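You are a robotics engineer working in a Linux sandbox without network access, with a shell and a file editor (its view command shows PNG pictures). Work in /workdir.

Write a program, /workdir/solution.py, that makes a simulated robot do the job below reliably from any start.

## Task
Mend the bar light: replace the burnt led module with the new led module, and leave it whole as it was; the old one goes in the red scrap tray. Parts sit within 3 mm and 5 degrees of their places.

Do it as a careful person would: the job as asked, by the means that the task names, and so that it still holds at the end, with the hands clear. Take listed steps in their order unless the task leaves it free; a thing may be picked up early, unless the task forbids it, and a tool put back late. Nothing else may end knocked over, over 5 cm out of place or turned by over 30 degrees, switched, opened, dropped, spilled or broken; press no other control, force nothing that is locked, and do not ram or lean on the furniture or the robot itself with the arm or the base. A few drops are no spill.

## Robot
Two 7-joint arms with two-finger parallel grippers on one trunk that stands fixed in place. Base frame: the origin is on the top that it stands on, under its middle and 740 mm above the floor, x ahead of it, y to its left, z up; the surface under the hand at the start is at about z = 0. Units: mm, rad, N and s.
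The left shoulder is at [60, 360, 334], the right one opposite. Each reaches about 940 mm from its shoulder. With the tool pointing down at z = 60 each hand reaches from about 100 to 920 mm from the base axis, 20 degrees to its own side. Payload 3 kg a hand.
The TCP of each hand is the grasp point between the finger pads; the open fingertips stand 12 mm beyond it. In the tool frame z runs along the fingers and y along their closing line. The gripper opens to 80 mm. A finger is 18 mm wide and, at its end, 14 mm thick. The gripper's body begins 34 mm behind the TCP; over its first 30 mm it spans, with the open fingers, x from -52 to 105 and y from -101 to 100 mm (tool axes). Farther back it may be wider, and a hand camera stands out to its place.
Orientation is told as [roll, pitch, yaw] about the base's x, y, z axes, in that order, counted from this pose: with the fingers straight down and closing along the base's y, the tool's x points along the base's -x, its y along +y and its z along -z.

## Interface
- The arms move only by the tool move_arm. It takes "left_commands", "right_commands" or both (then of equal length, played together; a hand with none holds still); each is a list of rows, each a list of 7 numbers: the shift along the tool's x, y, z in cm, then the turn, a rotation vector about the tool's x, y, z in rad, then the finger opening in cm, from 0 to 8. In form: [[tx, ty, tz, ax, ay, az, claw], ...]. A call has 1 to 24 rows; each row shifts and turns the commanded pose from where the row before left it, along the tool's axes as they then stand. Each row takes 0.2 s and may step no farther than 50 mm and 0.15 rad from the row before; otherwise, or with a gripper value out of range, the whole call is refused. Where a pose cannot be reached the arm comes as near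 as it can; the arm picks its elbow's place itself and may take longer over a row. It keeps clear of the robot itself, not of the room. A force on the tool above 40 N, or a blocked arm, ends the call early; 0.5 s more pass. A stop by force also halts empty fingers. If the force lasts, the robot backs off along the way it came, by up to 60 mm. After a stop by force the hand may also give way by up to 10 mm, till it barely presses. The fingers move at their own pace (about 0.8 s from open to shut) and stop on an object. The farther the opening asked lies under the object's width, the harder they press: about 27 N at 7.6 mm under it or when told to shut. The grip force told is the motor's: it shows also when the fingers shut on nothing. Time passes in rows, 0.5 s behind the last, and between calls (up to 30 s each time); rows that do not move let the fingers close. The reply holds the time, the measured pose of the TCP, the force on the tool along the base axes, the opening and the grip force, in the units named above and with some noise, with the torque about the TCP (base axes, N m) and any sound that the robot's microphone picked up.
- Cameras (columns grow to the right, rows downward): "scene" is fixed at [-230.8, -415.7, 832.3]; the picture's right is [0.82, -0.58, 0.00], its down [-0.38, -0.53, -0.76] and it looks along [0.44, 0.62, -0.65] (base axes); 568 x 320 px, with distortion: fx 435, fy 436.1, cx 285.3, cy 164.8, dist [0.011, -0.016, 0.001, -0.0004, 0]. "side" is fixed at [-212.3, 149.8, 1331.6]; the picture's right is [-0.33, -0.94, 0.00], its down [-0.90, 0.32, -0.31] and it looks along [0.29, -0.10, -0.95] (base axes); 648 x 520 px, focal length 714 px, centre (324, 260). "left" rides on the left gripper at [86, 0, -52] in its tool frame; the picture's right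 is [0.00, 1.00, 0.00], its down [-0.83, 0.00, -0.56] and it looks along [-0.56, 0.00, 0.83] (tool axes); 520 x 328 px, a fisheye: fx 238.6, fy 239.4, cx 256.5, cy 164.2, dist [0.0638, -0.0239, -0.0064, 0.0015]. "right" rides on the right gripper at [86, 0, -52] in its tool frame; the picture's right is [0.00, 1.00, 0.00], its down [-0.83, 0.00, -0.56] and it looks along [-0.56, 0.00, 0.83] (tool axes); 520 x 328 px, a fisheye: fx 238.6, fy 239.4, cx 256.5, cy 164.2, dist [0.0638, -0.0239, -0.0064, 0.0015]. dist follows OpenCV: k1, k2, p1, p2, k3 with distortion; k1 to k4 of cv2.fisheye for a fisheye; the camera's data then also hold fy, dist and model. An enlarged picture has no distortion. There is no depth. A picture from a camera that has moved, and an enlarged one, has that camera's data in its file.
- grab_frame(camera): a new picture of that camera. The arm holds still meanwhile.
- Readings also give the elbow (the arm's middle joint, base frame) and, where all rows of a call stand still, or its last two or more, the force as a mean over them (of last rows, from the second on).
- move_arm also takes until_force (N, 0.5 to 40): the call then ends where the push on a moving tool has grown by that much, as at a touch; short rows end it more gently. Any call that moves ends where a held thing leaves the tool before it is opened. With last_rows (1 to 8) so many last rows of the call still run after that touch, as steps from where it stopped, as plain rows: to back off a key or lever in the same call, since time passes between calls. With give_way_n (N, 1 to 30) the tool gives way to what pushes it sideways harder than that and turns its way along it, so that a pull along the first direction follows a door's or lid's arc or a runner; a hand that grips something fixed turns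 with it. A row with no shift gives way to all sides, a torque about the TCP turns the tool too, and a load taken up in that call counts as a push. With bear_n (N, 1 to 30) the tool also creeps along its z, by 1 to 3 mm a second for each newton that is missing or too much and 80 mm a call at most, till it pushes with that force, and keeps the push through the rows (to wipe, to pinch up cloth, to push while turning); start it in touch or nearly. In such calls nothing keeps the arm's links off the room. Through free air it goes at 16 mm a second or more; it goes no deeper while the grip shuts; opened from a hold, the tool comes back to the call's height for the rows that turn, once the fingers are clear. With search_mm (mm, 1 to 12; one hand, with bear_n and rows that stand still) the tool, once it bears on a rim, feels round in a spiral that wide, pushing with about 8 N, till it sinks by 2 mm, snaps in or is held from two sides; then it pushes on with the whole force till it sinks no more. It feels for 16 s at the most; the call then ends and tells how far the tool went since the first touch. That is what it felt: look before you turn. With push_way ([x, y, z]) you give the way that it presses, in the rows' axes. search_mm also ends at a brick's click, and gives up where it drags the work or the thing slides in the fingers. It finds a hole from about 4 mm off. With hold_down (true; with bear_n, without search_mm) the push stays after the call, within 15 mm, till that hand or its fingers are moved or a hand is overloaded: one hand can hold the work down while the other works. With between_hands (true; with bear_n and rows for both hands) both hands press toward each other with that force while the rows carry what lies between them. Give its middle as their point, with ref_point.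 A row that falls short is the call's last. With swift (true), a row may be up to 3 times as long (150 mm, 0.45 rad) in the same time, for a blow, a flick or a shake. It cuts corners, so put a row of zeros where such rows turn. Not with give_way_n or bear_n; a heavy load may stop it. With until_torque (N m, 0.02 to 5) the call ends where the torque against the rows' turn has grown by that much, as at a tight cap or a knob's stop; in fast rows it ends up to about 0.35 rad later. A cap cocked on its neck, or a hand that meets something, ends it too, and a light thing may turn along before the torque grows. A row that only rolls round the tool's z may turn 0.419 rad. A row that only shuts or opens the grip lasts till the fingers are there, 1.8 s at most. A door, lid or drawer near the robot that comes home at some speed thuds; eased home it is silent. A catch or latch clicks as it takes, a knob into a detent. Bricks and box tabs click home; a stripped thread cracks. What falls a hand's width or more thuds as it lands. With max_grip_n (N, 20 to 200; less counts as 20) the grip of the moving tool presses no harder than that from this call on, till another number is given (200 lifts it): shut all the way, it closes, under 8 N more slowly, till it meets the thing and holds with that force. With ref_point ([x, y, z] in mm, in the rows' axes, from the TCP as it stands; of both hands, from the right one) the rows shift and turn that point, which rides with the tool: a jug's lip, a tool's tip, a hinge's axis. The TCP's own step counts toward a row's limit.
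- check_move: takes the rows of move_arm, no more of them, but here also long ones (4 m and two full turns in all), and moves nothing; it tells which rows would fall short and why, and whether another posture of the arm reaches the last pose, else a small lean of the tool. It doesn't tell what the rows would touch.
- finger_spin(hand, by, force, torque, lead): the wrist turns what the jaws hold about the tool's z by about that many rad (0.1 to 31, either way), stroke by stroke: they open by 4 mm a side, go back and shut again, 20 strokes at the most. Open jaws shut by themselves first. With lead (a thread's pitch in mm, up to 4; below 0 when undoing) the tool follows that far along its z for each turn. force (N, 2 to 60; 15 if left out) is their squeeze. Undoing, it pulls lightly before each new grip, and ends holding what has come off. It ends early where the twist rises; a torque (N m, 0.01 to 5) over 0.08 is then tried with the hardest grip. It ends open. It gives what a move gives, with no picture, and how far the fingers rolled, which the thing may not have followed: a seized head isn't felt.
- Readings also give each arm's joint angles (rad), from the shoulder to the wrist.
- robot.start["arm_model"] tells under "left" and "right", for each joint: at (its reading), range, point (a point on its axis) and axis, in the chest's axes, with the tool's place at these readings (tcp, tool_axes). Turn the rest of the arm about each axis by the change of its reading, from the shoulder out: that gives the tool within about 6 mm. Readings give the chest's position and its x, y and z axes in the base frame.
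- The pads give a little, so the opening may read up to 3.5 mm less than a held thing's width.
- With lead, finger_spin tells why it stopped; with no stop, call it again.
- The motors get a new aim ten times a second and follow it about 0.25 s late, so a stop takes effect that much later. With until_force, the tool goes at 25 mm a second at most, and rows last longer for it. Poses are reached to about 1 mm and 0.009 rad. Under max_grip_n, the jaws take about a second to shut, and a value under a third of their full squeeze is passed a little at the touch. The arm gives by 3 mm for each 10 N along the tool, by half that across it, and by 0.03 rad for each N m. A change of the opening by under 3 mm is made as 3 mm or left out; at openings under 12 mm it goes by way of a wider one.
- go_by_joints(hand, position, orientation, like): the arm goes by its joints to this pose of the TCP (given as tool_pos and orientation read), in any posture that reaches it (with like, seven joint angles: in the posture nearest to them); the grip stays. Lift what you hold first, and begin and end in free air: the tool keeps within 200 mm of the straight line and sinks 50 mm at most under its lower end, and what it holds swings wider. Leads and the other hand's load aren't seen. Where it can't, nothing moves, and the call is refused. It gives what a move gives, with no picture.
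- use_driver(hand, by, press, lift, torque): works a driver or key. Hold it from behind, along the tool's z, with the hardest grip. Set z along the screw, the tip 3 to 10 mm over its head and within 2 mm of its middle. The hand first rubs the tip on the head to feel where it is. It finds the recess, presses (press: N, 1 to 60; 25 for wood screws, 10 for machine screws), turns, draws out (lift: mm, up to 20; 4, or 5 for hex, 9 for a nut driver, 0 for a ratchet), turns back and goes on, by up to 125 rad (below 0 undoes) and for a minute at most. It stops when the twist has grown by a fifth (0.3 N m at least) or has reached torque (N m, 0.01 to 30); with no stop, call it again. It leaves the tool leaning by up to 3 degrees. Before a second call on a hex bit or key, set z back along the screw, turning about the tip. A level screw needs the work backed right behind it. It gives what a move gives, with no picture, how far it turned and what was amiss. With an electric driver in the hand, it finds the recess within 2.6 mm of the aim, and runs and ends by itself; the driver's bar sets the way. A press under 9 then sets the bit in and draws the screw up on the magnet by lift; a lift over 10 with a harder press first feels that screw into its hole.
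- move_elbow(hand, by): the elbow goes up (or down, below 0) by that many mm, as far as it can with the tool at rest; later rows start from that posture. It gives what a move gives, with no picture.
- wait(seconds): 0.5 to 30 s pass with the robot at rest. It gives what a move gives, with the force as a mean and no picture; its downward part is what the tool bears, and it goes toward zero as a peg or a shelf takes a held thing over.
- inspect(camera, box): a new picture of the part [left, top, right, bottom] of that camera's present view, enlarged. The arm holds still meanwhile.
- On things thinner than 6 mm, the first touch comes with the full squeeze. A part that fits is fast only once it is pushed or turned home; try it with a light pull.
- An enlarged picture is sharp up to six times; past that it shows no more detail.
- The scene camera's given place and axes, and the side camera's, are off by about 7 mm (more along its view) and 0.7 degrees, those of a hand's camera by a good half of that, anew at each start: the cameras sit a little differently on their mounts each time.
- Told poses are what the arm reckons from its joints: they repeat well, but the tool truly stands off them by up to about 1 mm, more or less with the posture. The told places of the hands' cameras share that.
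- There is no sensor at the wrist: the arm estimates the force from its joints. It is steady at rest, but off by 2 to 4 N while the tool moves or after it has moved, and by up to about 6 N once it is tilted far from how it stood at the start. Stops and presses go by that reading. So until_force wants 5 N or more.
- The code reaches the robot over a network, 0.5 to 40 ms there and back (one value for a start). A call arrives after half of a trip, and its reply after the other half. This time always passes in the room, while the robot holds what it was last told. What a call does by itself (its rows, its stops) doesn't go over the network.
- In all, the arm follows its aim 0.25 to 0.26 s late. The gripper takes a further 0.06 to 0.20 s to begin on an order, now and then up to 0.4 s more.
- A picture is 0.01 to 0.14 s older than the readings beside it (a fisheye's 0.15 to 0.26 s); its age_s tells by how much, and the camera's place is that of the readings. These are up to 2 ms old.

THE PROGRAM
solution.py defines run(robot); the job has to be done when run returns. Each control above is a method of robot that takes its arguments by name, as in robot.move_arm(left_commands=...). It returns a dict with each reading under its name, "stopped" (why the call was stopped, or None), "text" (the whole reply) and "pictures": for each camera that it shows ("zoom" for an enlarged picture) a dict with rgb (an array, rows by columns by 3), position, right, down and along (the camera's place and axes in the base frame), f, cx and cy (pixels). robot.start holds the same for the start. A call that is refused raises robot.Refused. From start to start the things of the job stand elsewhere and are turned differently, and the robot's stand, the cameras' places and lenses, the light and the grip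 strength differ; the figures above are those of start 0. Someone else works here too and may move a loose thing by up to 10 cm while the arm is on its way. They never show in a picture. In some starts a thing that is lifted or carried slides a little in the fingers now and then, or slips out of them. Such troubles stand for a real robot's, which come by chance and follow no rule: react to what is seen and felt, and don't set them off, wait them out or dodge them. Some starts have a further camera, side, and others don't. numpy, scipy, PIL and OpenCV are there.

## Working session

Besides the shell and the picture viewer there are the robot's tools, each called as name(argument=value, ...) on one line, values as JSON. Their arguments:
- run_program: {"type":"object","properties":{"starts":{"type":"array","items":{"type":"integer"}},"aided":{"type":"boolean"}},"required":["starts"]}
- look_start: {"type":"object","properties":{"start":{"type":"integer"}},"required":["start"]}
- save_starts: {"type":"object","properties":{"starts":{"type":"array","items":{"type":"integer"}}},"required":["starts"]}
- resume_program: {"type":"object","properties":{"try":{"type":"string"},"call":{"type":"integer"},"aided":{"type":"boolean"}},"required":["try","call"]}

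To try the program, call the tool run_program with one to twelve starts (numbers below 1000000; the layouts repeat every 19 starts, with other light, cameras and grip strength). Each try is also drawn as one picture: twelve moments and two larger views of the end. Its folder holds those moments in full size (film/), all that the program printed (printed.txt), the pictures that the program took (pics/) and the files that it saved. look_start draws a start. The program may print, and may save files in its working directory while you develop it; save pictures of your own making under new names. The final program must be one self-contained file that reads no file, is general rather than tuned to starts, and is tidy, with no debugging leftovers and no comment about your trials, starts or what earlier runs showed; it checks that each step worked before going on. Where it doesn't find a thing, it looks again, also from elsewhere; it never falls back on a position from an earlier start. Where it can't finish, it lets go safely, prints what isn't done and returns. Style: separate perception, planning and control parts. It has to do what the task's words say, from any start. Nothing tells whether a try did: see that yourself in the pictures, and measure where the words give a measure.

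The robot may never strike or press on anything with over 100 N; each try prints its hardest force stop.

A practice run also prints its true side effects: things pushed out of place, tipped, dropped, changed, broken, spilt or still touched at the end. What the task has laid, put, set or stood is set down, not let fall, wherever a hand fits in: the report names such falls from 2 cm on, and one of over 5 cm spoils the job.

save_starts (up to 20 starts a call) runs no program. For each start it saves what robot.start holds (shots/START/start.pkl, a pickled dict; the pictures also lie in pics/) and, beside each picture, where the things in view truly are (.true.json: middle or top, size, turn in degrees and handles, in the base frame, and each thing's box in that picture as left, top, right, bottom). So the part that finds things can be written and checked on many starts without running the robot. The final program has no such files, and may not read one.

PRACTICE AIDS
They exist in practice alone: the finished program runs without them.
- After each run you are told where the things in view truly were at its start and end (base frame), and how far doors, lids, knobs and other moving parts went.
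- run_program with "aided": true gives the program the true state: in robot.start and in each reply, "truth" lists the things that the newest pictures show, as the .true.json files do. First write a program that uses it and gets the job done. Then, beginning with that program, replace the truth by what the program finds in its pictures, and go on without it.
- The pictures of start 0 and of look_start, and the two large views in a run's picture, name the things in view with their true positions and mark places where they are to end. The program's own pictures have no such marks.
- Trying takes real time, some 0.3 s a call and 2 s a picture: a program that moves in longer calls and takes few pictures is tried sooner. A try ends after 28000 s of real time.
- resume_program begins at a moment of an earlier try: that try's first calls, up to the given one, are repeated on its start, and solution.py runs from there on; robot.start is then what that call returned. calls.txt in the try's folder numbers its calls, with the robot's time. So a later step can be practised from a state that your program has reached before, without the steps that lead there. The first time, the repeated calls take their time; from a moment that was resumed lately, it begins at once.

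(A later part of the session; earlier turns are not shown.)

```bash
cd /workdir; cat src/c_plan.py
```

```text
# ======================================================================
# Planning
# ======================================================================
# A slab is (x, y, yaw, half length, half width, z): z is the top of an
# obstacle, and the underside of something that the arm moves.

FINGER_ROOM = 8.0       # the play on each side of a part as the fingers come and go
TRAVEL_GAP = 8.0
WORK_GAP = 4.0
HOVER = 25.0
EMPTY_TRAVEL = 80.0     # empty fingers travel above everything that lies on the mat
LONGEST_DRAG = 38.0
SEARCH_EFFORT = 4000
STANCE_SCALE = np.array([1, 1, 1, 110, 110])
REFUSAL_SCALE = np.array([1, 1, 0.7, 60, 200])
REFUSAL_RADIUS = 14.0   # round a stance that the robot has said it can't take
ROUTE_TRIES = 7

SHOULDER_HEIGHT = 333.0
WRIST_HEIGHT = 207.0    # over the TCP
WRIST_OFFSET = 88.0
FOLDED_ARM = 215.0      # shoulder to wrist with the elbow bent all the way
STRETCHED_ARM = 715.0
BASE_RADIUS = 80.0
SHOULDER_RADIUS = 135.0
BASE_ROOM = 100.0       # between the hand's body and the axis of the other arm's base
SHOULDER_ROOM = 192.0   # between the wrist and the other arm's shoulder
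HAND_BODY = np.array([(0, 0, 0, 25, 101, 55), (-34, 0, 0, 86, 20, 55)], float)
POLE = (-25.0, 0.0, 0.0, 75.0, 48.0, 1000.0)
POLE_CORE = np.array([-40.0, 0.0, 0.0, 68.0, 30.0, 1000.0])

ASIDE, SEAT, SCRAP = "aside", "seat", "scrap"


@dataclass
class Goal:
    """Where a part is to go; if aside, then maybe for a taker (arm, grasp) to carry it on."""
    kind: str
    taker: tuple = None


def slab(pose, x, y, half_length, half_width, z):
    centre = apply(pose, [x, y, 0.0])
    return centre[0], centre[1], yaw_of(pose), half_length, half_width, pose[2, 3] + z


def outline(thing):
    return slab(thing.pose, 0, 0, thing.shape.length / 2, thing.shape.width / 2, thing.shape.height)


def side_gaps(a, b):
    """How far apart two slabs are in plan view (below 0: they overlap); broadcasts."""
    dx, dy = b[..., 0] - a[..., 0], b[..., 1] - a[..., 1]
    cos, sin = abs(np.cos(a[..., 2] - b[..., 2])), abs(np.sin(a[..., 2] - b[..., 2]))
    gap = -np.inf
    for own, other in ((a, b), (b, a)):
        c, s = np.cos(own[..., 2]), np.sin(own[..., 2])
        along = abs(dx * c + dy * s) - own[..., 3] - other[..., 3] * cos - other[..., 4] * sin
        across = abs(dy * c - dx * s) - own[..., 4] - other[..., 3] * sin - other[..., 4] * cos
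        gap = np.maximum(gap, np.maximum(along, across))
    return gap


def point_gaps(slabs, point):
    """How far a point is from each slab in plan view."""
    dx, dy = point[0] - slabs[..., 0], point[1] - slabs[..., 1]
    cos, sin = np.cos(slabs[..., 2]), np.sin(slabs[..., 2])
    return np.hypot(np.maximum(0, abs(dx * cos + dy * sin) - slabs[..., 3]),
                    np.maximum(0, abs(dy * cos - dx * sin) - slabs[..., 4]))


def body_slabs():
    """The hand's body, its front box, the camera and the wrist in the upright frame."""
    return np.array([(0, 0, 0, 26, 101, 34), (40, 0, 0, 13, 22, 40), (-91, 0, 0, 8, 15, 45),
                     (-91, 0, 0, 20, 15, 54), (0, 0, 0, 33, 101, 50), (0, 0, 0, 90, 90, 105)], float)


def finger_slabs(opening):
    return np.array([row for side in (1, -1) for row in (
        (0, side * (opening / 2 + 7), 0, 9, 7, -12), (0, side * (opening / 2 + 13), 0, 11, 13, 8))], float)


def hand_slabs(opening):
    return np.vstack([body_slabs(), finger_slabs(opening)])


def part_slab(shape, in_hand):
    """The held part as a slab that stays level when the tool leans as it did at the grip."""
    pose = FINGERS_DOWN @ in_hand
    level = frame_at(pitch=stance_of(inverse(in_hand))[4]) @ pose
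    return np.array([slab(level, 0, 0, shape.length / 2, shape.width / 2, 0)])


def placed(slabs, stances, leaning=True):
    """Slabs that ride with the tool at each stance, in the base frame: stances x slabs x 6."""
    q = np.atleast_2d(stances)[:, None, :]
    cos, sin = np.cos(q[..., 3]), np.sin(q[..., 3])
    lean = q[..., 4] * leaning
    x = slabs[:, 0] * np.cos(lean) + slabs[:, 5] * np.sin(lean)
    z = slabs[:, 5] * np.cos(lean) - slabs[:, 0] * np.sin(lean) - slabs[:, 3] * abs(np.sin(lean))
    return np.stack(np.broadcast_arrays(
        q[..., 0] + cos * x - sin * slabs[:, 1], q[..., 1] + sin * x + cos * slabs[:, 1],
        q[..., 3] + slabs[:, 2], slabs[:, 3], slabs[:, 4], q[..., 2] + z), axis=-1)


@dataclass
class Grasp:
    """Where the tool holds a part: turn 0 or pi is across it, else by its ends."""
    shape: Shape
    shift: float
    turn: float
    lean: float = 0.0
    awkwardness: float = 0.0

    @property
    def span(self):
        return self.shape.width if abs(math.sin(self.turn)) < 0.5 else self.shape.length

    @property
    def opening(self):
        return min(80.0, self.span + 2 * FINGER_ROOM)

    @property
    def hover(self):
        return max(HOVER, self.shape.height - self.shape.grip_height + 24)

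    @property
    def in_hand(self):
        height = self.shape.grip_height + 7 * abs(self.lean)
        return inverse(frame_at(z=height, yaw=self.turn) @ frame_at(self.shift, pitch=self.lean) @ FINGERS_DOWN)


def grasps_for(shape, by_ends=False):
    """Long parts are taken a little short of their middle, so that the camera sees their near end."""
    shifts = {CLIP: (0,), MODULE: (0, -12, 12, -20)}.get(shape, (-12, -25, -38))
    leans = (0.0, -0.12, -0.2, -0.3) if shape in (CLIP, MODULE) else (0.0,)
    grasps = [Grasp(shape, shift, turn, lean, 100 * rank - 800 * lean)
              for lean in leans for rank, shift in enumerate(shifts) for turn in (0.0, math.pi)]
    if by_ends and shape.length < 60:
        grasps += [Grasp(shape, 0, turn, lean, 50 - 800 * lean) for lean in leans for turn in (math.pi / 2, -math.pi / 2)]
    return grasps


class Planner:
    """Chooses views, grasps, places to set things down, and paths."""

    def __init__(self, bench, mat, arms):
        self.bench, self.mat, self.arms = bench, mat, arms
        self.refusals = {arm: [] for arm in arms}

    def forget_refusals(self):
        for refused in self.refusals.values():
            refused.clear()

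    # ---- obstacles

    def obstacles(self, without=()):
        bench, slabs = self.bench, []
        if bench.housing.pose is not None and bench.housing not in without:
            pose = bench.housing.pose
            slabs.append(slab(pose, 0, 0, HOUSING.length / 2, HOUSING.width / 2, BED_TOP + MODULE.height))
            for end in (1, -1):
                slabs.append(slab(pose, end * PEG_X, 0, 12, HOUSING.width / 2, BLOCK_TOP))
                slabs.append(slab(pose, end * PEG_X, 0, 4, 4, HOUSING.height))
        if bench.tray.pose is not None:
            half_length, half_width = TRAY.length / 2, TRAY.width / 2
            for side in (1, -1):
                slabs.append(slab(bench.tray.pose, side * (half_length - 3), 0, 3, half_width, TRAY.height))
                slabs.append(slab(bench.tray.pose, 0, side * (half_width - 3), half_length, 3, TRAY.height))
        carried = [arm.held for arm in self.arms]
        for thing in (*bench.parts, bench.rest):
            hidden = thing.seated and bench.housing in without
            if thing.pose is not None and not hidden and thing not in without and thing not in carried:
                slabs.append(outline(thing))
        return np.array(slabs, float).reshape(-1, 6)

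    def leaflet_gaps(self, movers):
        """The leaflet leans back, so at each height its face lies elsewhere."""
        height = np.clip(movers[..., 5], 0, LEAFLET.height)
        if self.bench.leaflet.pose is None:
            return movers[..., 5] - LEAFLET.height
        pose = self.bench.leaflet.pose
        front = height * LEAFLET_LEAN
        middle = front / 2
        section = np.stack(np.broadcast_arrays(
            pose[0, 3] + pose[0, 1] * middle, pose[1, 3] + pose[1, 1] * middle, yaw_of(pose),
            LEAFLET.length / 2 + 10, (LEAFLET.width - front) / 2), axis=-1)
        return np.maximum(side_gaps(movers, section), movers[..., 5] - LEAFLET.height - 10) - 2

    def gaps(self, movers, fixed):
        gaps = self.leaflet_gaps(movers)
        if len(fixed):
            a = movers[:, :, None, :]
            gaps = np.minimum(gaps, np.maximum(side_gaps(a, fixed), a[..., 5] - fixed[:, 5]).min(axis=2))
        return gaps.min(axis=1)

    def hand_room(self, slabs, stances, without=()):
        """The least gap between these slabs of the hand and the room, for each stance."""
        return self.gaps(placed(slabs, stances), self.obstacles(without))

    def load_room(self, load, stances, without=()):
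        """The same for a carried part, of which the robot knows nothing."""
        movers = placed(load, stances, leaning=False)
        feet = [(arm.shoulder[0] - 80, arm.shoulder[1], 0, 80, 100, 1000) for arm in self.arms]
        radius = np.interp(movers[..., 5], (130, 230), (BASE_RADIUS, SHOULDER_RADIUS))
        bases = [(point_gaps(movers, arm.shoulder) - radius).min(axis=1) for arm in self.arms]
        return np.minimum.reduce([self.gaps(movers, np.vstack([self.obstacles(without), POLE, feet])), *bases])

    # ---- reach

    @staticmethod
    def for_arm(arm, stances):
        """The same stances with the yaw wound so that it lies within the wrist's range."""
        stances = np.array(stances, float)
        heading = np.arctan2(stances[..., 1] - arm.shoulder[1], stances[..., 0] - arm.shoulder[0])
        middle = heading - arm.side * math.pi / 4
        stances[..., 3] = middle + wrap(stances[..., 3] - middle)
        return stances

    def other_base(self, arm):
        return next(other for other in self.arms if other is not arm).shoulder

    def reach_margin(self, arm, stances):
        """A rough measure in mm of how easily the arm takes each stance (below 0: it can't)."""
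        q = np.atleast_2d(stances)
        wrist = q[:, :2] + WRIST_HEIGHT * np.sin(q[:, 4:]) * np.stack([np.cos(q[:, 3]), np.sin(q[:, 3])], axis=-1)
        rise = q[:, 2] + WRIST_HEIGHT * np.cos(q[:, 4]) - SHOULDER_HEIGHT
        offset, other = wrist - arm.shoulder, self.other_base(arm)
        length = np.hypot(np.hypot(*offset.T) - WRIST_OFFSET, rise)
        twist = abs(q[:, 3] - np.arctan2(offset[:, 1], offset[:, 0]) + arm.side * math.pi / 4)
        neighbour = np.hypot(np.hypot(*(wrist - other).T), np.minimum(0, rise)) - np.clip(rise, 0, 80)
        body = placed(HAND_BODY, q)
        refusals = [np.linalg.norm((q - refused) * REFUSAL_SCALE, axis=1) - REFUSAL_RADIUS
                    for refused in self.refusals[arm]]
        return np.minimum.reduce([length - FOLDED_ARM, STRETCHED_ARM - length, (2.7 - twist) * 100,
                                  neighbour - SHOULDER_ROOM, point_gaps(body, other).min(axis=1) - BASE_ROOM,
                                  side_gaps(body, POLE_CORE).min(axis=1), *refusals])

    # ---- paths

    def roadmap(self, arm, start, goal):
        """Stances to travel by: the two ends, stances above and behind them, and a coarse grid."""
        near = [end + [-back * math.cos(end[3]), -back * math.sin(end[3]), rise, 0, 0]
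                for end in (start, goal) for back in (0, 60) for rise in (0, 12, 25, 40, 60, 100, 180)]
        yaws = np.append(np.arange(-5, 6) * 0.7, [start[3], goal[3]])
        yaws = yaws[(yaws > min(start[3], goal[3]) - 0.8) & (yaws < max(start[3], goal[3]) + 0.8)]
        grid = np.stack(np.meshgrid(np.arange(150.0, 400, 55), np.arange(-420.0, 421, 70), [70.0, 110, 170, 290],
                                    yaws, [goal[4] if arm.held else 0.0]), axis=-1).reshape(-1, 5)
        return np.vstack([start, goal, near[1:14], near[15:], grid]), 28

    def search_path(self, arm, start, goal, spare_reach):
        """The shortest clear way through the roadmap; empty fingers keep high, a load keeps low."""
        hand = hand_slabs(max(arm.opening, arm.claw))
        load = None if arm.held is None else part_slab(arm.held.shape, arm.in_hand)
        end_reach = self.reach_margin(arm, [start, goal])

        def room(stances):
            from_ends = np.linalg.norm(stances[:, None, :3] - [start[:3], goal[:3]], axis=-1)
            wanted = np.minimum(spare_reach, (end_reach - 1 + np.maximum(0, from_ends - 60) / 4).min(axis=1))
            gaps = [self.reach_margin(arm, stances) - wanted, self.hand_room(hand, stances) - WORK_GAP]
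            if load is not None:
                gaps.append(self.load_room(load, stances) - TRAVEL_GAP)
            return np.minimum.reduce(gaps)

        def passable(a, b):
            if np.allclose(a[[0, 1, 3, 4]], b[[0, 1, 3, 4]]):
                return self.reach_margin(arm, [a, b]).min() >= min(0.0, end_reach.min() - 1)
            return room(np.linspace(a, b, 2 + int(np.linalg.norm((b - a) * STANCE_SCALE) / 10))).min() >= 0

        nodes, near_count = self.roadmap(arm, start, goal)
        usable = (np.arange(len(nodes)) < near_count) | (room(nodes) >= 0)
        nodes = nodes[usable]
        to_goal = np.linalg.norm((nodes - goal) * STANCE_SCALE, axis=1)
        parents, queue = {}, [(0.0, 0.0, 0, 0)]
        for _ in range(SEARCH_EFFORT):
            while queue and queue[0][2] in parents:
                heapq.heappop(queue)
            if not queue:
                break
            _, cost, node, parent = heapq.heappop(queue)
            if not passable(nodes[parent], nodes[node]):
                continue
            parents[node] = parent
            if node == 1:
                path = []
                while node:
                    path.insert(0, nodes[node])
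                    node = parents[node]
                return path
            length = np.linalg.norm((nodes - nodes[node]) * STANCE_SCALE, axis=1)
            sideways = np.hypot(*(nodes - nodes[node])[:, :2].T)
            low, high = np.minimum(nodes[:, 2], nodes[node, 2]), np.maximum(nodes[:, 2], nodes[node, 2])
            total = cost + 10 + length + sideways * (high / 150 if arm.held else 2.0 * (low < EMPTY_TRAVEL))
            for other in np.flatnonzero((length < 170) | (np.arange(len(nodes)) < near_count) | (node < near_count)):
                heapq.heappush(queue, (total[other] + 1.5 * to_goal[other], total[other], other, node))
        return None

    def route(self, arm, goal, then=()):
        """A path to the goal that the robot itself also finds clear, or None."""
        for _ in range(ROUTE_TRIES):
            path = self.search_path(arm, arm.stance, goal, 30.0) or self.search_path(arm, arm.stance, goal, 0.0)
            refused = [] if path is None else arm.refused_stances(path + list(then))
            if not refused:
                return path
            self.refusals[arm] += refused
            if any(np.linalg.norm((end - stance) * REFUSAL_SCALE) < REFUSAL_RADIUS
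                   for end in (goal, *then) for stance in refused):
                return None
        self.refusals[arm].append(goal)
        return None

    # ---- where to look from

    def survey_stances(self, arm):
        spots = [(330, 330, 2.1), (230, 60, 1.6), (300, -150, 1.7), (380, 420, 1.6), (300, 0, 2.6), (200, -60, 0.3)]
        return [self.for_arm(arm, [x, arm.side * y, 300, -arm.side * yaw, 0]) for x, y, yaw in spots]

    def stances_facing(self, arm, point, height):
        """Stances at that height, all round a point, from which the camera has it in plain view."""
        yaws = np.arange(-12, 12) * math.pi / 12
        for slope in (0.6, 0.85, 1.1):
            back = (height + 52 - point[2]) * slope - 86
            stances = self.for_arm(arm, np.stack(np.broadcast_arrays(
                point[0] - back * np.cos(yaws), point[1] - back * np.sin(yaws), height, yaws, 0.0), axis=-1))
            stances = stances[(self.hand_room(hand_slabs(80), stances) > TRAVEL_GAP + 10)
                              & (self.reach_margin(arm, stances) > 10)]
            if len(stances):
                break
        return stances

    def lookouts(self, arm, point, height, count):
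        """Stances that face a point from different sides, the nearest first."""
        for rise in (0, 80, 160):
            stances = self.stances_facing(arm, point, height + rise)
            if len(stances):
                break
        chosen = []
        for stance in sorted(stances, key=lambda q: np.linalg.norm((q - arm.stance) * [1, 1, 1, 100, 0])):
            if len(chosen) < count and all(abs(wrap(stance[3] - q[3])) > 0.9 for q in chosen):
                chosen.append(stance)
        return chosen

    def calibration_stances(self, arm):
        """Views of the light from two heights and from sides far apart."""
        centre = self.bench.housing.pose[:3, 3]
        chosen = self.lookouts(arm, centre, 230, 1)
        for height in (130, 170, 230, 300):
            stances = self.stances_facing(arm, centre, height)
            if len(stances) and np.ptp(stances[:, 3]) > 1.5:
                middle = (stances[:, 3].min() + stances[:, 3].max()) / 2
                return chosen + [stances[np.argmin(abs(stances[:, 3] - middle - turn))] for turn in (-1.3, 0, 1.3)]
        return chosen + self.lookouts(arm, centre, 170, 3)

    def hover_for(self, arm, target):
        """The least height over the target at which the held part may be moved sideways."""
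        load = part_slab(arm.held.shape, arm.in_hand)
        for height in range(int(HOVER), 90, 3):
            if self.load_room(load, raised(target, height))[0] > TRAVEL_GAP + 2:
                return float(height)
        return 90.0

    def peeks(self, arm, target):
        """Stances from which the camera sees past the held part to its goal."""
        above = raised(target, self.hover_for(arm, target))
        sideways = np.array([-math.sin(target[3]), math.cos(target[3]), 0, 0, 0])
        stances = np.array([above + sideways * offset for offset in (55, -55, 40, -40)])
        load = part_slab(arm.held.shape, arm.in_hand)
        margin = np.minimum.reduce([self.reach_margin(arm, stances), self.load_room(load, stances) - TRAVEL_GAP,
                                    self.hand_room(hand_slabs(arm.opening), stances) - TRAVEL_GAP])
        return [stances[i] for i in np.argsort(-np.minimum(margin, 10), kind="stable") if margin[i] > 0] + [above]

    # ---- grasps

    def stance_for(self, arm, pose, in_hand):
        return self.for_arm(arm, stance_of(pose @ inverse(in_hand)))

    def stances_over(self, arm, spots, z, in_hand):
        """The stances that put the held part on spots (x, y, yaw) at height z."""
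        q = stance_of(frame_at(z=z) @ inverse(in_hand))
        cos, sin = np.cos(spots[:, 2]), np.sin(spots[:, 2])
        return self.for_arm(arm, np.stack(np.broadcast_arrays(
            spots[:, 0] + cos * q[0] - sin * q[1], spots[:, 1] + sin * q[0] + cos * q[1],
            q[2], spots[:, 2] + q[3], q[4]), axis=-1))

    def work_margin(self, arm, stances, grasp, part, support=None):
        """How comfortably the open hand fits round the part at each stance and above it (below 0: not at all)."""
        stances = np.atleast_2d(stances)
        return np.minimum.reduce([self.hand_room(body_slabs(), stances, [part]) - WORK_GAP,
                                  self.hand_room(finger_slabs(grasp.opening), stances, [part, support]) - WORK_GAP,
                                  self.reach_margin(arm, stances),
                                  self.reach_margin(arm, raised(stances, grasp.hover + 5))])

    @staticmethod
    def stance_cost(arm, stances, margin):
        heading = np.arctan2(stances[..., 1] - arm.shoulder[1], stances[..., 0] - arm.shoulder[0])
        return (4 * np.maximum(0, 25 - margin) + 30 * np.maximum(0, 6 - margin)
                + 40 * np.maximum(0, abs(stances[..., 3] - heading) - 1.2))

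    def transfers(self, part, goal, working):
        """(arm, grasp, goal) for moving the part, the easiest first; then ways with a stop on the mat."""
        support = self.bench.housing if part.seated else self.bench.rest
        for direct in (True, False):
            ways = []
            for arm in self.arms:
                for grasp in grasps_for(part.shape, by_ends=not direct and not part.seated):
                    origin = self.stance_for(arm, part.pose, grasp.in_hand)
                    margin = self.work_margin(arm, origin, grasp, part, support)[0]
                    if margin > 0:
                        cost = self.stance_cost(arm, origin, margin) + grasp.awkwardness + 100 * (arm is not working)
                        ways.append((cost, arm, grasp, origin))
            stages = [goal] if direct else [Goal(ASIDE, taker) for taker in self.takers(part, goal)]
            plans = []
            for cost, arm, grasp, origin in sorted(ways, key=lambda way: way[0]):
                if len(plans) >= 4 and cost > min(plan[0] for plan in plans):
                    break
                for stage in stages:
                    places = self.places(arm, part, stage, grasp, grasp.in_hand, origin)
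                    if places:
                        plans.append((cost + places[0][0], arm, grasp, stage))
            for _, arm, grasp, stage in sorted(plans, key=lambda plan: plan[0])[:4]:
                yield arm, grasp, stage

    def takers(self, part, goal):
        """The best (arm, grasp) for bringing the part to its goal, if it could be picked up at will."""
        ways = []
        for arm in self.arms if goal.kind != ASIDE else ():
            for grasp in grasps_for(part.shape):
                places = self.places(arm, part, goal, grasp, grasp.in_hand, None)
                if places:
                    ways.append((places[0][0] + grasp.awkwardness, arm, grasp))
        return [way[1:] for way in sorted(ways, key=lambda way: way[0])[:3]]

    # ---- places

    def places(self, arm, part, goal, grasp, in_hand, origin):
        """(cost, pose) of the best ways to set the part down at its goal."""
        if goal.kind == SEAT:
            return self.seat_places(arm, part, grasp, in_hand)
        if goal.kind == SCRAP:
            return self.tray_places(arm, part, grasp, in_hand)
        return self.free_places(arm, part, grasp, in_hand, origin, goal.taker)

    def seat_places(self, arm, part, grasp, in_hand):
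        places = []
        for turn in (0.0,) if part.shape is CLIP else (0.0, math.pi):
            pose = self.bench.housing.pose @ part.seat @ frame_at(yaw=turn)
            stance = self.stance_for(arm, pose, in_hand)
            margin = self.work_margin(arm, stance, grasp, part, self.bench.housing)[0]
            if margin > -2:
                places.append((self.stance_cost(arm, stance, margin), pose))
        return sorted(places, key=lambda place: place[0])

    @staticmethod
    def best_places(spots, z, cost, count=3):
        places = []
        for i in np.argsort(cost):
            if len(places) == count or not np.isfinite(cost[i]):
                break
            if all(np.hypot(*(spots[i, :2] - pose[:2, 3])) + 60 * abs(wrap(spots[i, 2] - yaw_of(pose))) > 35
                   for _, pose in places):
                places.append((cost[i], frame_at(spots[i, 0], spots[i, 1], z, spots[i, 2])))
        return places

    def tray_places(self, arm, part, grasp, in_hand):
        tray = self.bench.tray.pose
        grid = np.array([(x, y, 0) for x in range(-40, 41, 8) for y in range(-24, 25, 4)], float)
        spots = np.array([(*point[:2], yaw_of(tray) + turn) for point in apply(tray, grid)
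                          for turn in np.arange(-6, 6) * math.pi / 6])
        z = tray[2, 3] + TRAY_FLOOR
        stances = self.stances_over(arm, spots, z, in_hand)
        margin = np.minimum(self.work_margin(arm, stances, grasp, part),
                            self.load_room(part_slab(part.shape, in_hand), stances, [part]) - WORK_GAP)
        margin = np.minimum(margin, self.reach_margin(arm, raised(stances, TRAY.height + 10)))
        cost = self.stance_cost(arm, stances, margin) + np.hypot(*(spots[:, :2] - tray[:2, 3]).T)
        return self.best_places(spots, z, np.where(margin > 2, cost, np.inf))

    def free_places(self, arm, part, grasp, in_hand, origin, taker=None):
        """Bare mat near the origin, out of the way of all other work."""
        shape = part.shape
        spots = np.stack(np.meshgrid(np.arange(30, 400, 12.0), np.arange(-420, 421, 12.0),
                                     np.arange(-12, 12) * math.pi / 12), axis=-1).reshape(-1, 3)
        spots = spots[self.mat.room_at(spots[:, :2]) > shape.width / 2 + 10]
        stances = self.stances_over(arm, spots, 0.0, in_hand)
        load = part_slab(shape, in_hand)
        keep = self.reach_margin(arm, raised(stances, 70)) > 12
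        keep[keep] = side_gaps(placed(load, stances[keep], False), self.finger_zones(part)).min(axis=1) > 0
        low = np.vstack([load, finger_slabs(grasp.opening)[::2]])
        keep[keep] = self.mat.room_under(placed(low, stances[keep], False)).min(axis=1) > 8
        spots, stances = spots[keep], stances[keep]
        if not len(spots):
            return []
        margin = np.minimum.reduce([
            self.work_margin(arm, stances, grasp, None if part.seated else part) - 4,
            self.load_room(load, stances, [part]) - 14,
            side_gaps(placed(load, stances, False), self.finger_zones(part)).min(axis=1) + 6,
            self.mat.room_from_strangers(placed(body_slabs()[:3], stances)).min(axis=1)])
        if taker is not None:
            next_arm, next_grasp = taker
            next_stances = self.stances_over(next_arm, spots, 0.0, next_grasp.in_hand)
            margin = np.minimum(margin, self.work_margin(next_arm, next_stances, next_grasp, part) - 8)
        cramped = np.maximum(0, 70 - self.reach_margin(arm, stances)) + np.maximum(0, 140 - stances[:, 0])
        cost = (self.stance_cost(arm, stances, margin) + 2.5 * cramped
                + 0.5 * np.hypot(*(stances[:, :2] - origin[:2]).T) + 30 * abs(stances[:, 3] - origin[3]))
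        return self.best_places(spots, 0.0, np.where(margin > 0, cost, np.inf))

    def finger_zones(self, part):
        """Ground that the fingers need beside the other things."""
        bench = self.bench
        zones = [slab(bench.housing.pose, 0, 0, HOUSING.length / 2 + 10, HOUSING.width / 2 + 28, 0), outline(bench.tray)]
        for other in bench.parts:
            if other is not part and not other.seated and other.pose is not None:
                ends = 30 if other is bench.spare else 8
                zones.append(slab(other.pose, 0, 0, other.shape.length / 2 + ends, other.shape.width / 2 + 32, 0))
        return np.array(zones)

    # ---- making room round the light

    def light_margins(self, shifts):
        """For each shift of the housing, how well the worst of its seats can be reached."""
        bench = self.bench
        seats = [(part.shape, part.seat) for part in (*bench.clips, bench.cover)]
        if not bench.spare.seated:
            slots = [module_seat(slot) for slot in (-1, 0, 1)] if bench.spare.seat is None else [bench.spare.seat]
            seats += [(MODULE, seat) for seat in slots]
        worst = np.inf
        for shape, seat in seats:
            best = -np.inf
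            for arm in self.arms:
                for grasp in grasps_for(shape):
                    if grasp.lean == 0 or shape is CLIP:
                        stances = self.stance_for(arm, bench.housing.pose @ seat, grasp.in_hand) + shifts
                        best = np.maximum(best, np.minimum.reduce([
                            self.hand_room(hand_slabs(grasp.opening), stances, [bench.housing]) - WORK_GAP,
                            self.reach_margin(arm, stances), self.reach_margin(arm, raised(stances, grasp.hover + 5))]))
            worst = np.minimum(worst, best)
        return worst

    def better_shift(self, wanted, home):
        """None if all seats are reached well enough, else the least shift of the housing that helps."""
        housing = self.bench.housing
        now = self.light_margins(np.zeros((1, 5)))[0]
        if now >= wanted:
            return None
        steps = np.arange(-60, 61, 4.0)
        shifts = np.array([(x, y, 0, 0, 0) for x in steps for y in steps])
        shifts = shifts[np.hypot(*(housing.pose[:2, 3] + shifts[:, :2] - home[:2, 3]).T) <= LONGEST_DRAG]
        slid = self.load_room(np.array([outline(housing)]) * [1, 1, 1, 1, 1, 0], shifts, [housing])
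        shifts = shifts[slid > TRAVEL_GAP]
        if not len(shifts):
            return None
        margins = np.minimum(self.light_margins(shifts), wanted + 8)
        best = np.argmax(margins - 0.1 * np.hypot(*shifts[:, :2].T))
        return shifts[best] if margins[best] > now + 3 else None

    def drags(self, shift):
        """(arm, part, grasp) for sliding the light by its cover or by an end, the easiest first."""
        housing, cover = self.bench.housing, self.bench.cover
        handles = [(housing, Grasp(HOUSING, end * PEG_X, turn, lean, 200 - 800 * lean))
                   for end in (1, -1) for turn in (0.0, math.pi) for lean in (0.0, -0.15)]
        if cover.seated:
            handles += [(cover, Grasp(COVER, along, turn, 0.0, 2 * abs(along)))
                        for along in range(-60, 61, 15) for turn in (0.0, math.pi)]
        ways = []
        for arm in self.arms:
            for part, grasp in handles:
                stance = self.stance_for(arm, part.pose, grasp.in_hand)
                margin = self.work_margin(arm, [stance, stance + shift], grasp, part, housing).min()
                if margin > 0:
                    ways.append((self.stance_cost(arm, stance, margin) + grasp.awkwardness, arm, part, grasp))
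        return [way[1:] for way in sorted(ways, key=lambda way: way[0])[:4]]
```

```bash
cd /workdir; cat src/d_control.py src/dev.py src/stub_vision.py
```

```text
# ======================================================================
# Control
# ======================================================================

MAX_ROWS = 24
FREE_STEP = 40.0        # mm a row with empty fingers
CARRY_STEP = 25.0
TURN_STEP = 0.14
GENTLE_GRIP = 20
FULL_GRIP = 200


class Arm:
    """One arm: keeps track of the commanded pose and turns stances into rows."""

    def __init__(self, robot, name):
        self.robot, self.name = robot, name
        self.side = 1 if name == "left" else -1
        self.shoulder = np.array(robot.start["arm_model"][name]["point"][0][:2], float)
        self.sounds = ""
        self.held = None        # the Thing in the fingers
        self.in_hand = None     # its pose in the tool's frame
        self._read(robot.start)
        self.claw = min(80.0, self.opening)
        self.aim = self.tool.copy()
        self.stance = stance_of(self.tool)

    def _read(self, reply):
        roll, pitch, yaw = reply[self.name + "_orientation"]
        self.tool = frame_at(*reply[self.name + "_tool_pos"], yaw, pitch, roll) @ FINGERS_DOWN
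        self.opening = reply[self.name + "_opening"]
        self.force = np.array(reply[self.name + "_ft_force"], float)
        self.sounds += " ".join(line for line in reply["text"].splitlines() if line.startswith("heard"))

    def _rows(self, stances):
        rows, last = [], self.aim
        for stance in stances:
            pose = tool_frame(stance)
            step = inverse(last) @ pose
            turn = Rotation.from_matrix(step[:3, :3]).as_rotvec()
            rows.append([*(step[:3, 3] / 10).tolist(), *turn.tolist(), self.claw / 10])
            last = pose
        return rows

    def _pieces(self, path, step, turn_step):
        stances, last = [], self.stance
        for goal in path:
            change = goal - last
            count = max(1, math.ceil(np.linalg.norm(change[:3]) / step),
                        math.ceil(np.linalg.norm(change[3:]) / turn_step))
            stances += [last + change * (i + 1) / count for i in range(count)]
            last = goal
        return stances

    def _take_measured_pose(self):
        stance = stance_of(self.tool)
        stance[3] = self.stance[3] + wrap(stance[3] - self.stance[3])
        self.aim, self.stance = self.tool.copy(), stance

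    def _send(self, stances, **options):
        """Plays the stances; tells whether the arm got through them."""
        reply = self.robot.move_arm(**{self.name + "_commands": self._rows(stances)}, **options)
        self._read(reply)
        first, last = self.stance, stances[-1]
        if reply["stopped"] is None and "out of reach" not in reply["text"]:
            self.aim, self.stance = tool_frame(last), last
            return True
        if np.allclose(first[[0, 1, 3, 4]], last[[0, 1, 3, 4]]) and "out of reach" not in reply["text"]:
            self.stance = raised(last, self.tool[2, 3] - last[2])
            self.aim = tool_frame(self.stance)
        else:
            turned = np.array([first[3]] + [s[3] for s in stances])
            nearest = np.argmin(abs(wrap(turned - stance_of(self.tool)[3])))
            self.stance = np.array([*first[:3], turned[nearest], 0.0])
            self._take_measured_pose()
        return False

    def _check_hold(self):
        if self.held is not None and self.opening < min(self.held.shape.width, self.held.shape.length) - 8:
            raise Slipped(f"the {self.held.label} slipped out of the fingers")

    def _trim_aim(self):
        """In free air the measured pose slowly corrects what is believed to be commanded."""
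        error = inverse(self.aim) @ self.tool
        trim = np.eye(4)
        trim[:3, :3] = Rotation.from_rotvec(0.2 * Rotation.from_matrix(error[:3, :3]).as_rotvec()).as_matrix()
        trim[:3, 3] = 0.2 * error[:3, 3]
        self.aim = self.aim @ trim

    def refused_stances(self, path):
        """Asks the robot about a path; gives the stances on it that it would not get to."""
        coarseness = 1.0
        while len(stances := self._pieces(path, 40 * coarseness, 0.3 * coarseness)) > MAX_ROWS:
            coarseness *= 1.3
            if coarseness > 8:
                return [path[len(path) // 2]]
        try:
            text = self.robot.check_move(**{self.name + "_commands": self._rows(stances)})["text"]
        except self.robot.Refused:
            return [path[len(path) // 2]]
        short = re.search(r"would fall short: row (\d+)", text)
        if short is None:
            return []
        return [stances[int(short[1]) - 1]] + stances[-1:] * ("no clear posture" in text)

    def take_posture(self, joints):
        """Swings the elbow round while the tool ends where it is; keeps the old posture if it can't."""
        x, y, z, yaw, pitch = self.stance.tolist()
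        try:
            self._read(self.robot.go_by_joints(hand=self.name, position=[x, y, z],
                                               orientation=[0.0, pitch, wrap(yaw)], like=joints))
        except self.robot.Refused:
            return
        self.aim = tool_frame(self.stance)

    def follow(self, path, step=None, settle=0, free=True):
        """Goes along the stances of a path."""
        step = step or (CARRY_STEP if self.held else FREE_STEP)
        stances = self._pieces(path, step, TURN_STEP)
        stances += [stances[-1]] * settle
        for start in range(0, len(stances), MAX_ROWS):
            arrived = self._send(stances[start:start + MAX_ROWS])
            self._check_hold()
            if not arrived:
                raise Trouble(f"the {self.name} arm was stopped on its way")
        if free:
            self._trim_aim()

    def lower(self, height, force, step=2.0):
        """Sinks to that height or until it bears on something; tells whether it touched."""
        stances = self._pieces([raised(self.stance, height - self.stance[2])], step, TURN_STEP)
        for start in range(0, len(stances), MAX_ROWS):
            arrived = self._send(stances[start:start + MAX_ROWS], until_force=force)
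            self._check_hold()
            if not arrived:
                return True
        return False

    def set_claw(self, opening, **options):
        self.claw = opening
        self._send([self.stance] * 2, **options)

    def close(self):
        """Meets the part gently, then holds it with the full grip."""
        self.set_claw(0.0, max_grip_n=GENTLE_GRIP)
        self.set_claw(0.0, max_grip_n=FULL_GRIP)

    def release(self, opening):
        self.held = self.in_hand = None
        self.set_claw(opening)

    def heard(self):
        sounds, self.sounds = self.sounds, ""
        return sounds


# ---------------------------------------------------------------- dev hooks
import pickle, sys, time, traceback


class Spy:
    """Wraps the robot: logs calls, records pictures with the state."""
    def __init__(self, robot):
        self._r = robot; self.start = robot.start; self.Refused = robot.Refused
        self.job = None; self.shots = []; self.log = []; self.n = 0; self.seen = {}; self.t = 0; self.checks = 0; self.failed = 0; self.last = robot.start
    def state(self):
        b = self.job.bench
        names = dict(housing=b.housing, clip0=b.clips[0], clip1=b.clips[1], cover=b.cover, burnt=b.burnt, spare=b.spare, rest=b.rest, tray=b.tray, leaflet=b.leaflet)
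        st = {k: dict(pose=v.pose, seat=v.seat, seated=v.seated) for k, v in names.items()}
        arm = self.job.working
        st["held"] = next((k for k, v in names.items() if arm is not None and v is arm.held), None)
        st["in_hand"] = None if arm is None else arm.in_hand
        return st
    def __getattr__(self, name):
        f = getattr(self._r, name)
        def call(**kw):
            if self.n > 900 or self.failed > 60: raise SystemError("too long")
            r = f(**kw); self.n += 1
            stack = "/".join(fr.name for fr in traceback.extract_stack()[:-1] if fr.name not in ("_run_module_as_main", "_run_code", "MAIN", "views_from", "look_from", "transfer", "deliver", "<module>", "run", "_send", "mend", "call", "<genexpr>", "<listcomp>", "wrapped"))[-70:]
            self.t = r.get("t", self.t)
            if name == "check_move":
                self.checks += 1
                if "would fall short" in r["text"]: self.failed += 1; self.log.append(f"{self.n} check {stack} {r['text'][:300]!r}")
                return r
            if "left_tool_pos" in r: self.last = r
            h = "left" if "left_commands" in kw or kw.get("camera") == "left" else "right"
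            heard = [l for l in r["text"].splitlines() if l.startswith("heard")]
            self.log.append(f"{self.n} t={self.t} {name} {h} {stack} pos={r.get(h+'_tool_pos')} o={r.get(h+'_orientation')} F={r.get(h+'_ft_force')} open={r.get(h+'_opening')} {r['stopped'] or ''} {heard or ''} {'OUT OF REACH' if 'out of reach' in r['text'] else ''}")
            if r["stopped"] and "until_force" not in kw: print(f"  #{self.n} STOP {stack[-40:]}: {r['stopped'][:90]}")
            if any("pop" not in l and "snap" not in l for l in heard): print(f"  #{self.n}", heard)
            for cam, p in (r.get("pictures") or {}).items():
                if name in ("grab_frame", "inspect"):
                    p = dict(p); p["png"] = cv2.imencode(".png", p.pop("rgb"))[1]
                    self.shots.append(dict(n=self.n, cam=kw["camera"], kind=cam, pic=p, stack=stack, truth=r.get("truth"), state=self.state(),
                                           reply={k: v for k, v in self.last.items() if k not in ("pictures", "truth", "text")}))
            if name == "grab_frame" and r.get("truth"):
                self.log.append("      " + "; ".join(f"{t['name'][:9]} {t['centre']} {t['yaw']} {t['tilt']}" for t in r["truth"] if "centre" in t and any(k in t["name"] for k in ("led", "clip", "glare", "opal", "housing", "red", "rest"))))
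            return r
        return call


_Job = Job


def run(robot):
    spy = Spy(robot); t0 = time.time()
    job = spy.job = Job(spy)
    for name in ("pick", "place", "hunt"):
        def wrapped(*a, _f=getattr(job, name), _n=name):
            d = [getattr(x, "label", None) or getattr(x, "name", None) or (x.kind + ("*" if x.taker else "") if hasattr(x, "kind") else f"g{x.shift:.0f}/{x.turn:.1f}/{x.lean}") for x in a]
            spy.log.append(f"== {_n} {d}")
            if _n != "place": print(f"#{spy.n} {_n}", *d, end="; " if _n == "pick" else "\n")
            else: print(d[1])
            return _f(*a)
        setattr(job, name, wrapped)
    try:
        MAIN(job)
    except Exception:
        traceback.print_exc(file=sys.stdout)
    finally:
        print("calls", spy.n, "checks", spy.checks, "failed", spy.failed, "pics", len(spy.shots), "t", spy.t, "real", round(time.time() - t0), "cpu", round(time.process_time()))
        pickle.dump(spy.shots, open("shots.pkl", "wb")); open("log.txt", "w").write("\n".join(spy.log))


def MAIN(job):
    try:
        job.mend()
    except Trouble as trouble:
        print("Not finished:", trouble)


class Mat:
    """stub: bare mat = rectangle minus strangers"""
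    def room_at(self, xy):
        r = np.minimum.reduce([xy[..., 0] - 10, 400 - xy[..., 0], 480 - abs(xy[..., 1])])
        for c, rad in (((0, 0), 60), ((40, 360), 110), ((40, -360), 110)):
            r = np.minimum(r, np.hypot(xy[..., 0] - c[0], xy[..., 1] - c[1]) - rad)
        return r
    def room_under(self, slabs):
        return self.room_at(slabs[..., :2]) - slabs[..., 4]
    def room_from_strangers(self, slabs):
        return side_gaps(slabs, np.array([500, 440, 0, 80, 220, 0.]))


class Eyes:
    def __init__(self, robot, bench, mat):
        self.robot, self.bench, self.mat = robot, bench, mat
        self.truth = {}
    def look(self, arm):
        reply = self.robot.grab_frame(camera=arm.name)
        return reply["truth"]
    @staticmethod
    def pose(t, near=None, period=math.pi):
        yaw = math.radians(t["yaw"])
        if near is not None:
            yaw = yaw_of(near) + wrap(yaw - yaw_of(near), period)
        return frame_at(t["centre"][0], t["centre"][1], round(t["centre"][2] - t["size"][2] / 2), yaw)
    def cands(self, thing, views):
        b = self.bench
        name = {HOUSING: "bar light housing", CLIP: "end clip", COVER: "glare frame", TRAY: "red scrap tray", LEAFLET: "leaflet",
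                MODULE: "burnt led module" if thing is b.burnt else "led module"}[thing.shape]
        c = [t for v in views[::-1] for t in v if t["name"] == name]
        if thing is b.spare and not thing.seated:
            c = [t for t in c if b.housing.pose is None or np.abs(apply(inverse(b.housing.pose), t["centre"])[:2] / [100, 8]).max() > 1 or t["centre"][2] > 23]
        if thing.shape is CLIP:
            other = [k for k in b.clips if k is not thing][0]
            c = [t for t in c if np.hypot(*(np.array(t["centre"][:2]) - other.pose[:2, 3])) > 12]
        if thing.pose is not None:
            c.sort(key=lambda t: np.hypot(*(np.array(t["centre"][:2]) - thing.pose[:2, 3])))
        return c
    def locate(self, thing, views):
        b = self.bench
        c = self.cands(thing, views)
        if not c:
            return False
        t = c[0]
        if t["tilt"] > 5: print("TILTED", t)
        pose = self.pose(t, thing.pose)
        if thing is b.leaflet:
            pose = self.pose(t, frame_at(yaw=-1.57)); pose[2, 3] = 0
        if thing is b.housing:
            b.move(thing, pose)
        else:
            thing.pose = pose
        if thing is b.spare and b.rest.pose is None and pose[2, 3] > 8:
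            b.rest.pose = pose @ frame_at(z=-12)
        return True
    def calibrate(self, arm, views):
        return self.locate(self.bench.housing, views[-1:])
    def measure_hold(self, arm, view):
        part = arm.held
        part.pose = arm.tool @ arm.in_hand
        b = self.bench
        name = {CLIP: "end clip", COVER: "glare frame", MODULE: "burnt led module" if part is b.burnt else "led module"}[part.shape]
        c = sorted([t for t in view if t["name"] == name], key=lambda t: np.linalg.norm(t["centre"] - part.pose[:3, 3]))
        if not c:
            print("held not in truth"); return True
        t = c[0]
        d = inverse(arm.tool)[:3, :3] @ (np.array(t["centre"]) - apply(part.pose, [0, 0, t["size"][2] / 2]))
        if abs(d).max() > 1.3 or t["tilt"] > 0:
            print("  hold off", part.label, np.round(d, 1), "tilt", t["tilt"])
        if abs(d).max() > 25:
            return False
        d[1] = 0; d[abs(d) < 1] = 0
        arm.in_hand = frame_at(*d) @ arm.in_hand
        return True
    def in_seat(self, part, views):
        c = self.cands(part, views) if part is not self.bench.spare else sorted([t for v in views for t in v if t["name"] == "led module"], key=lambda t: np.hypot(*(np.array(t["centre"][:2]) - part.pose[:2, 3])))
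        if not c:
            print("seat not in truth"); return True
        d = np.linalg.norm(self.pose(c[0])[:3, 3] - part.pose[:3, 3])
        if d > 1.6: print("  seat off", part.label, round(d, 1))
        return d < 3.5
    def burnt_slot(self, view):
        c = [t for t in view if t["name"] == "burnt led module"]
        if c:
            slot = round(apply(inverse(self.bench.housing.pose), c[0]["centre"])[0] / 60)
            print("slot", slot)
            return slot
```

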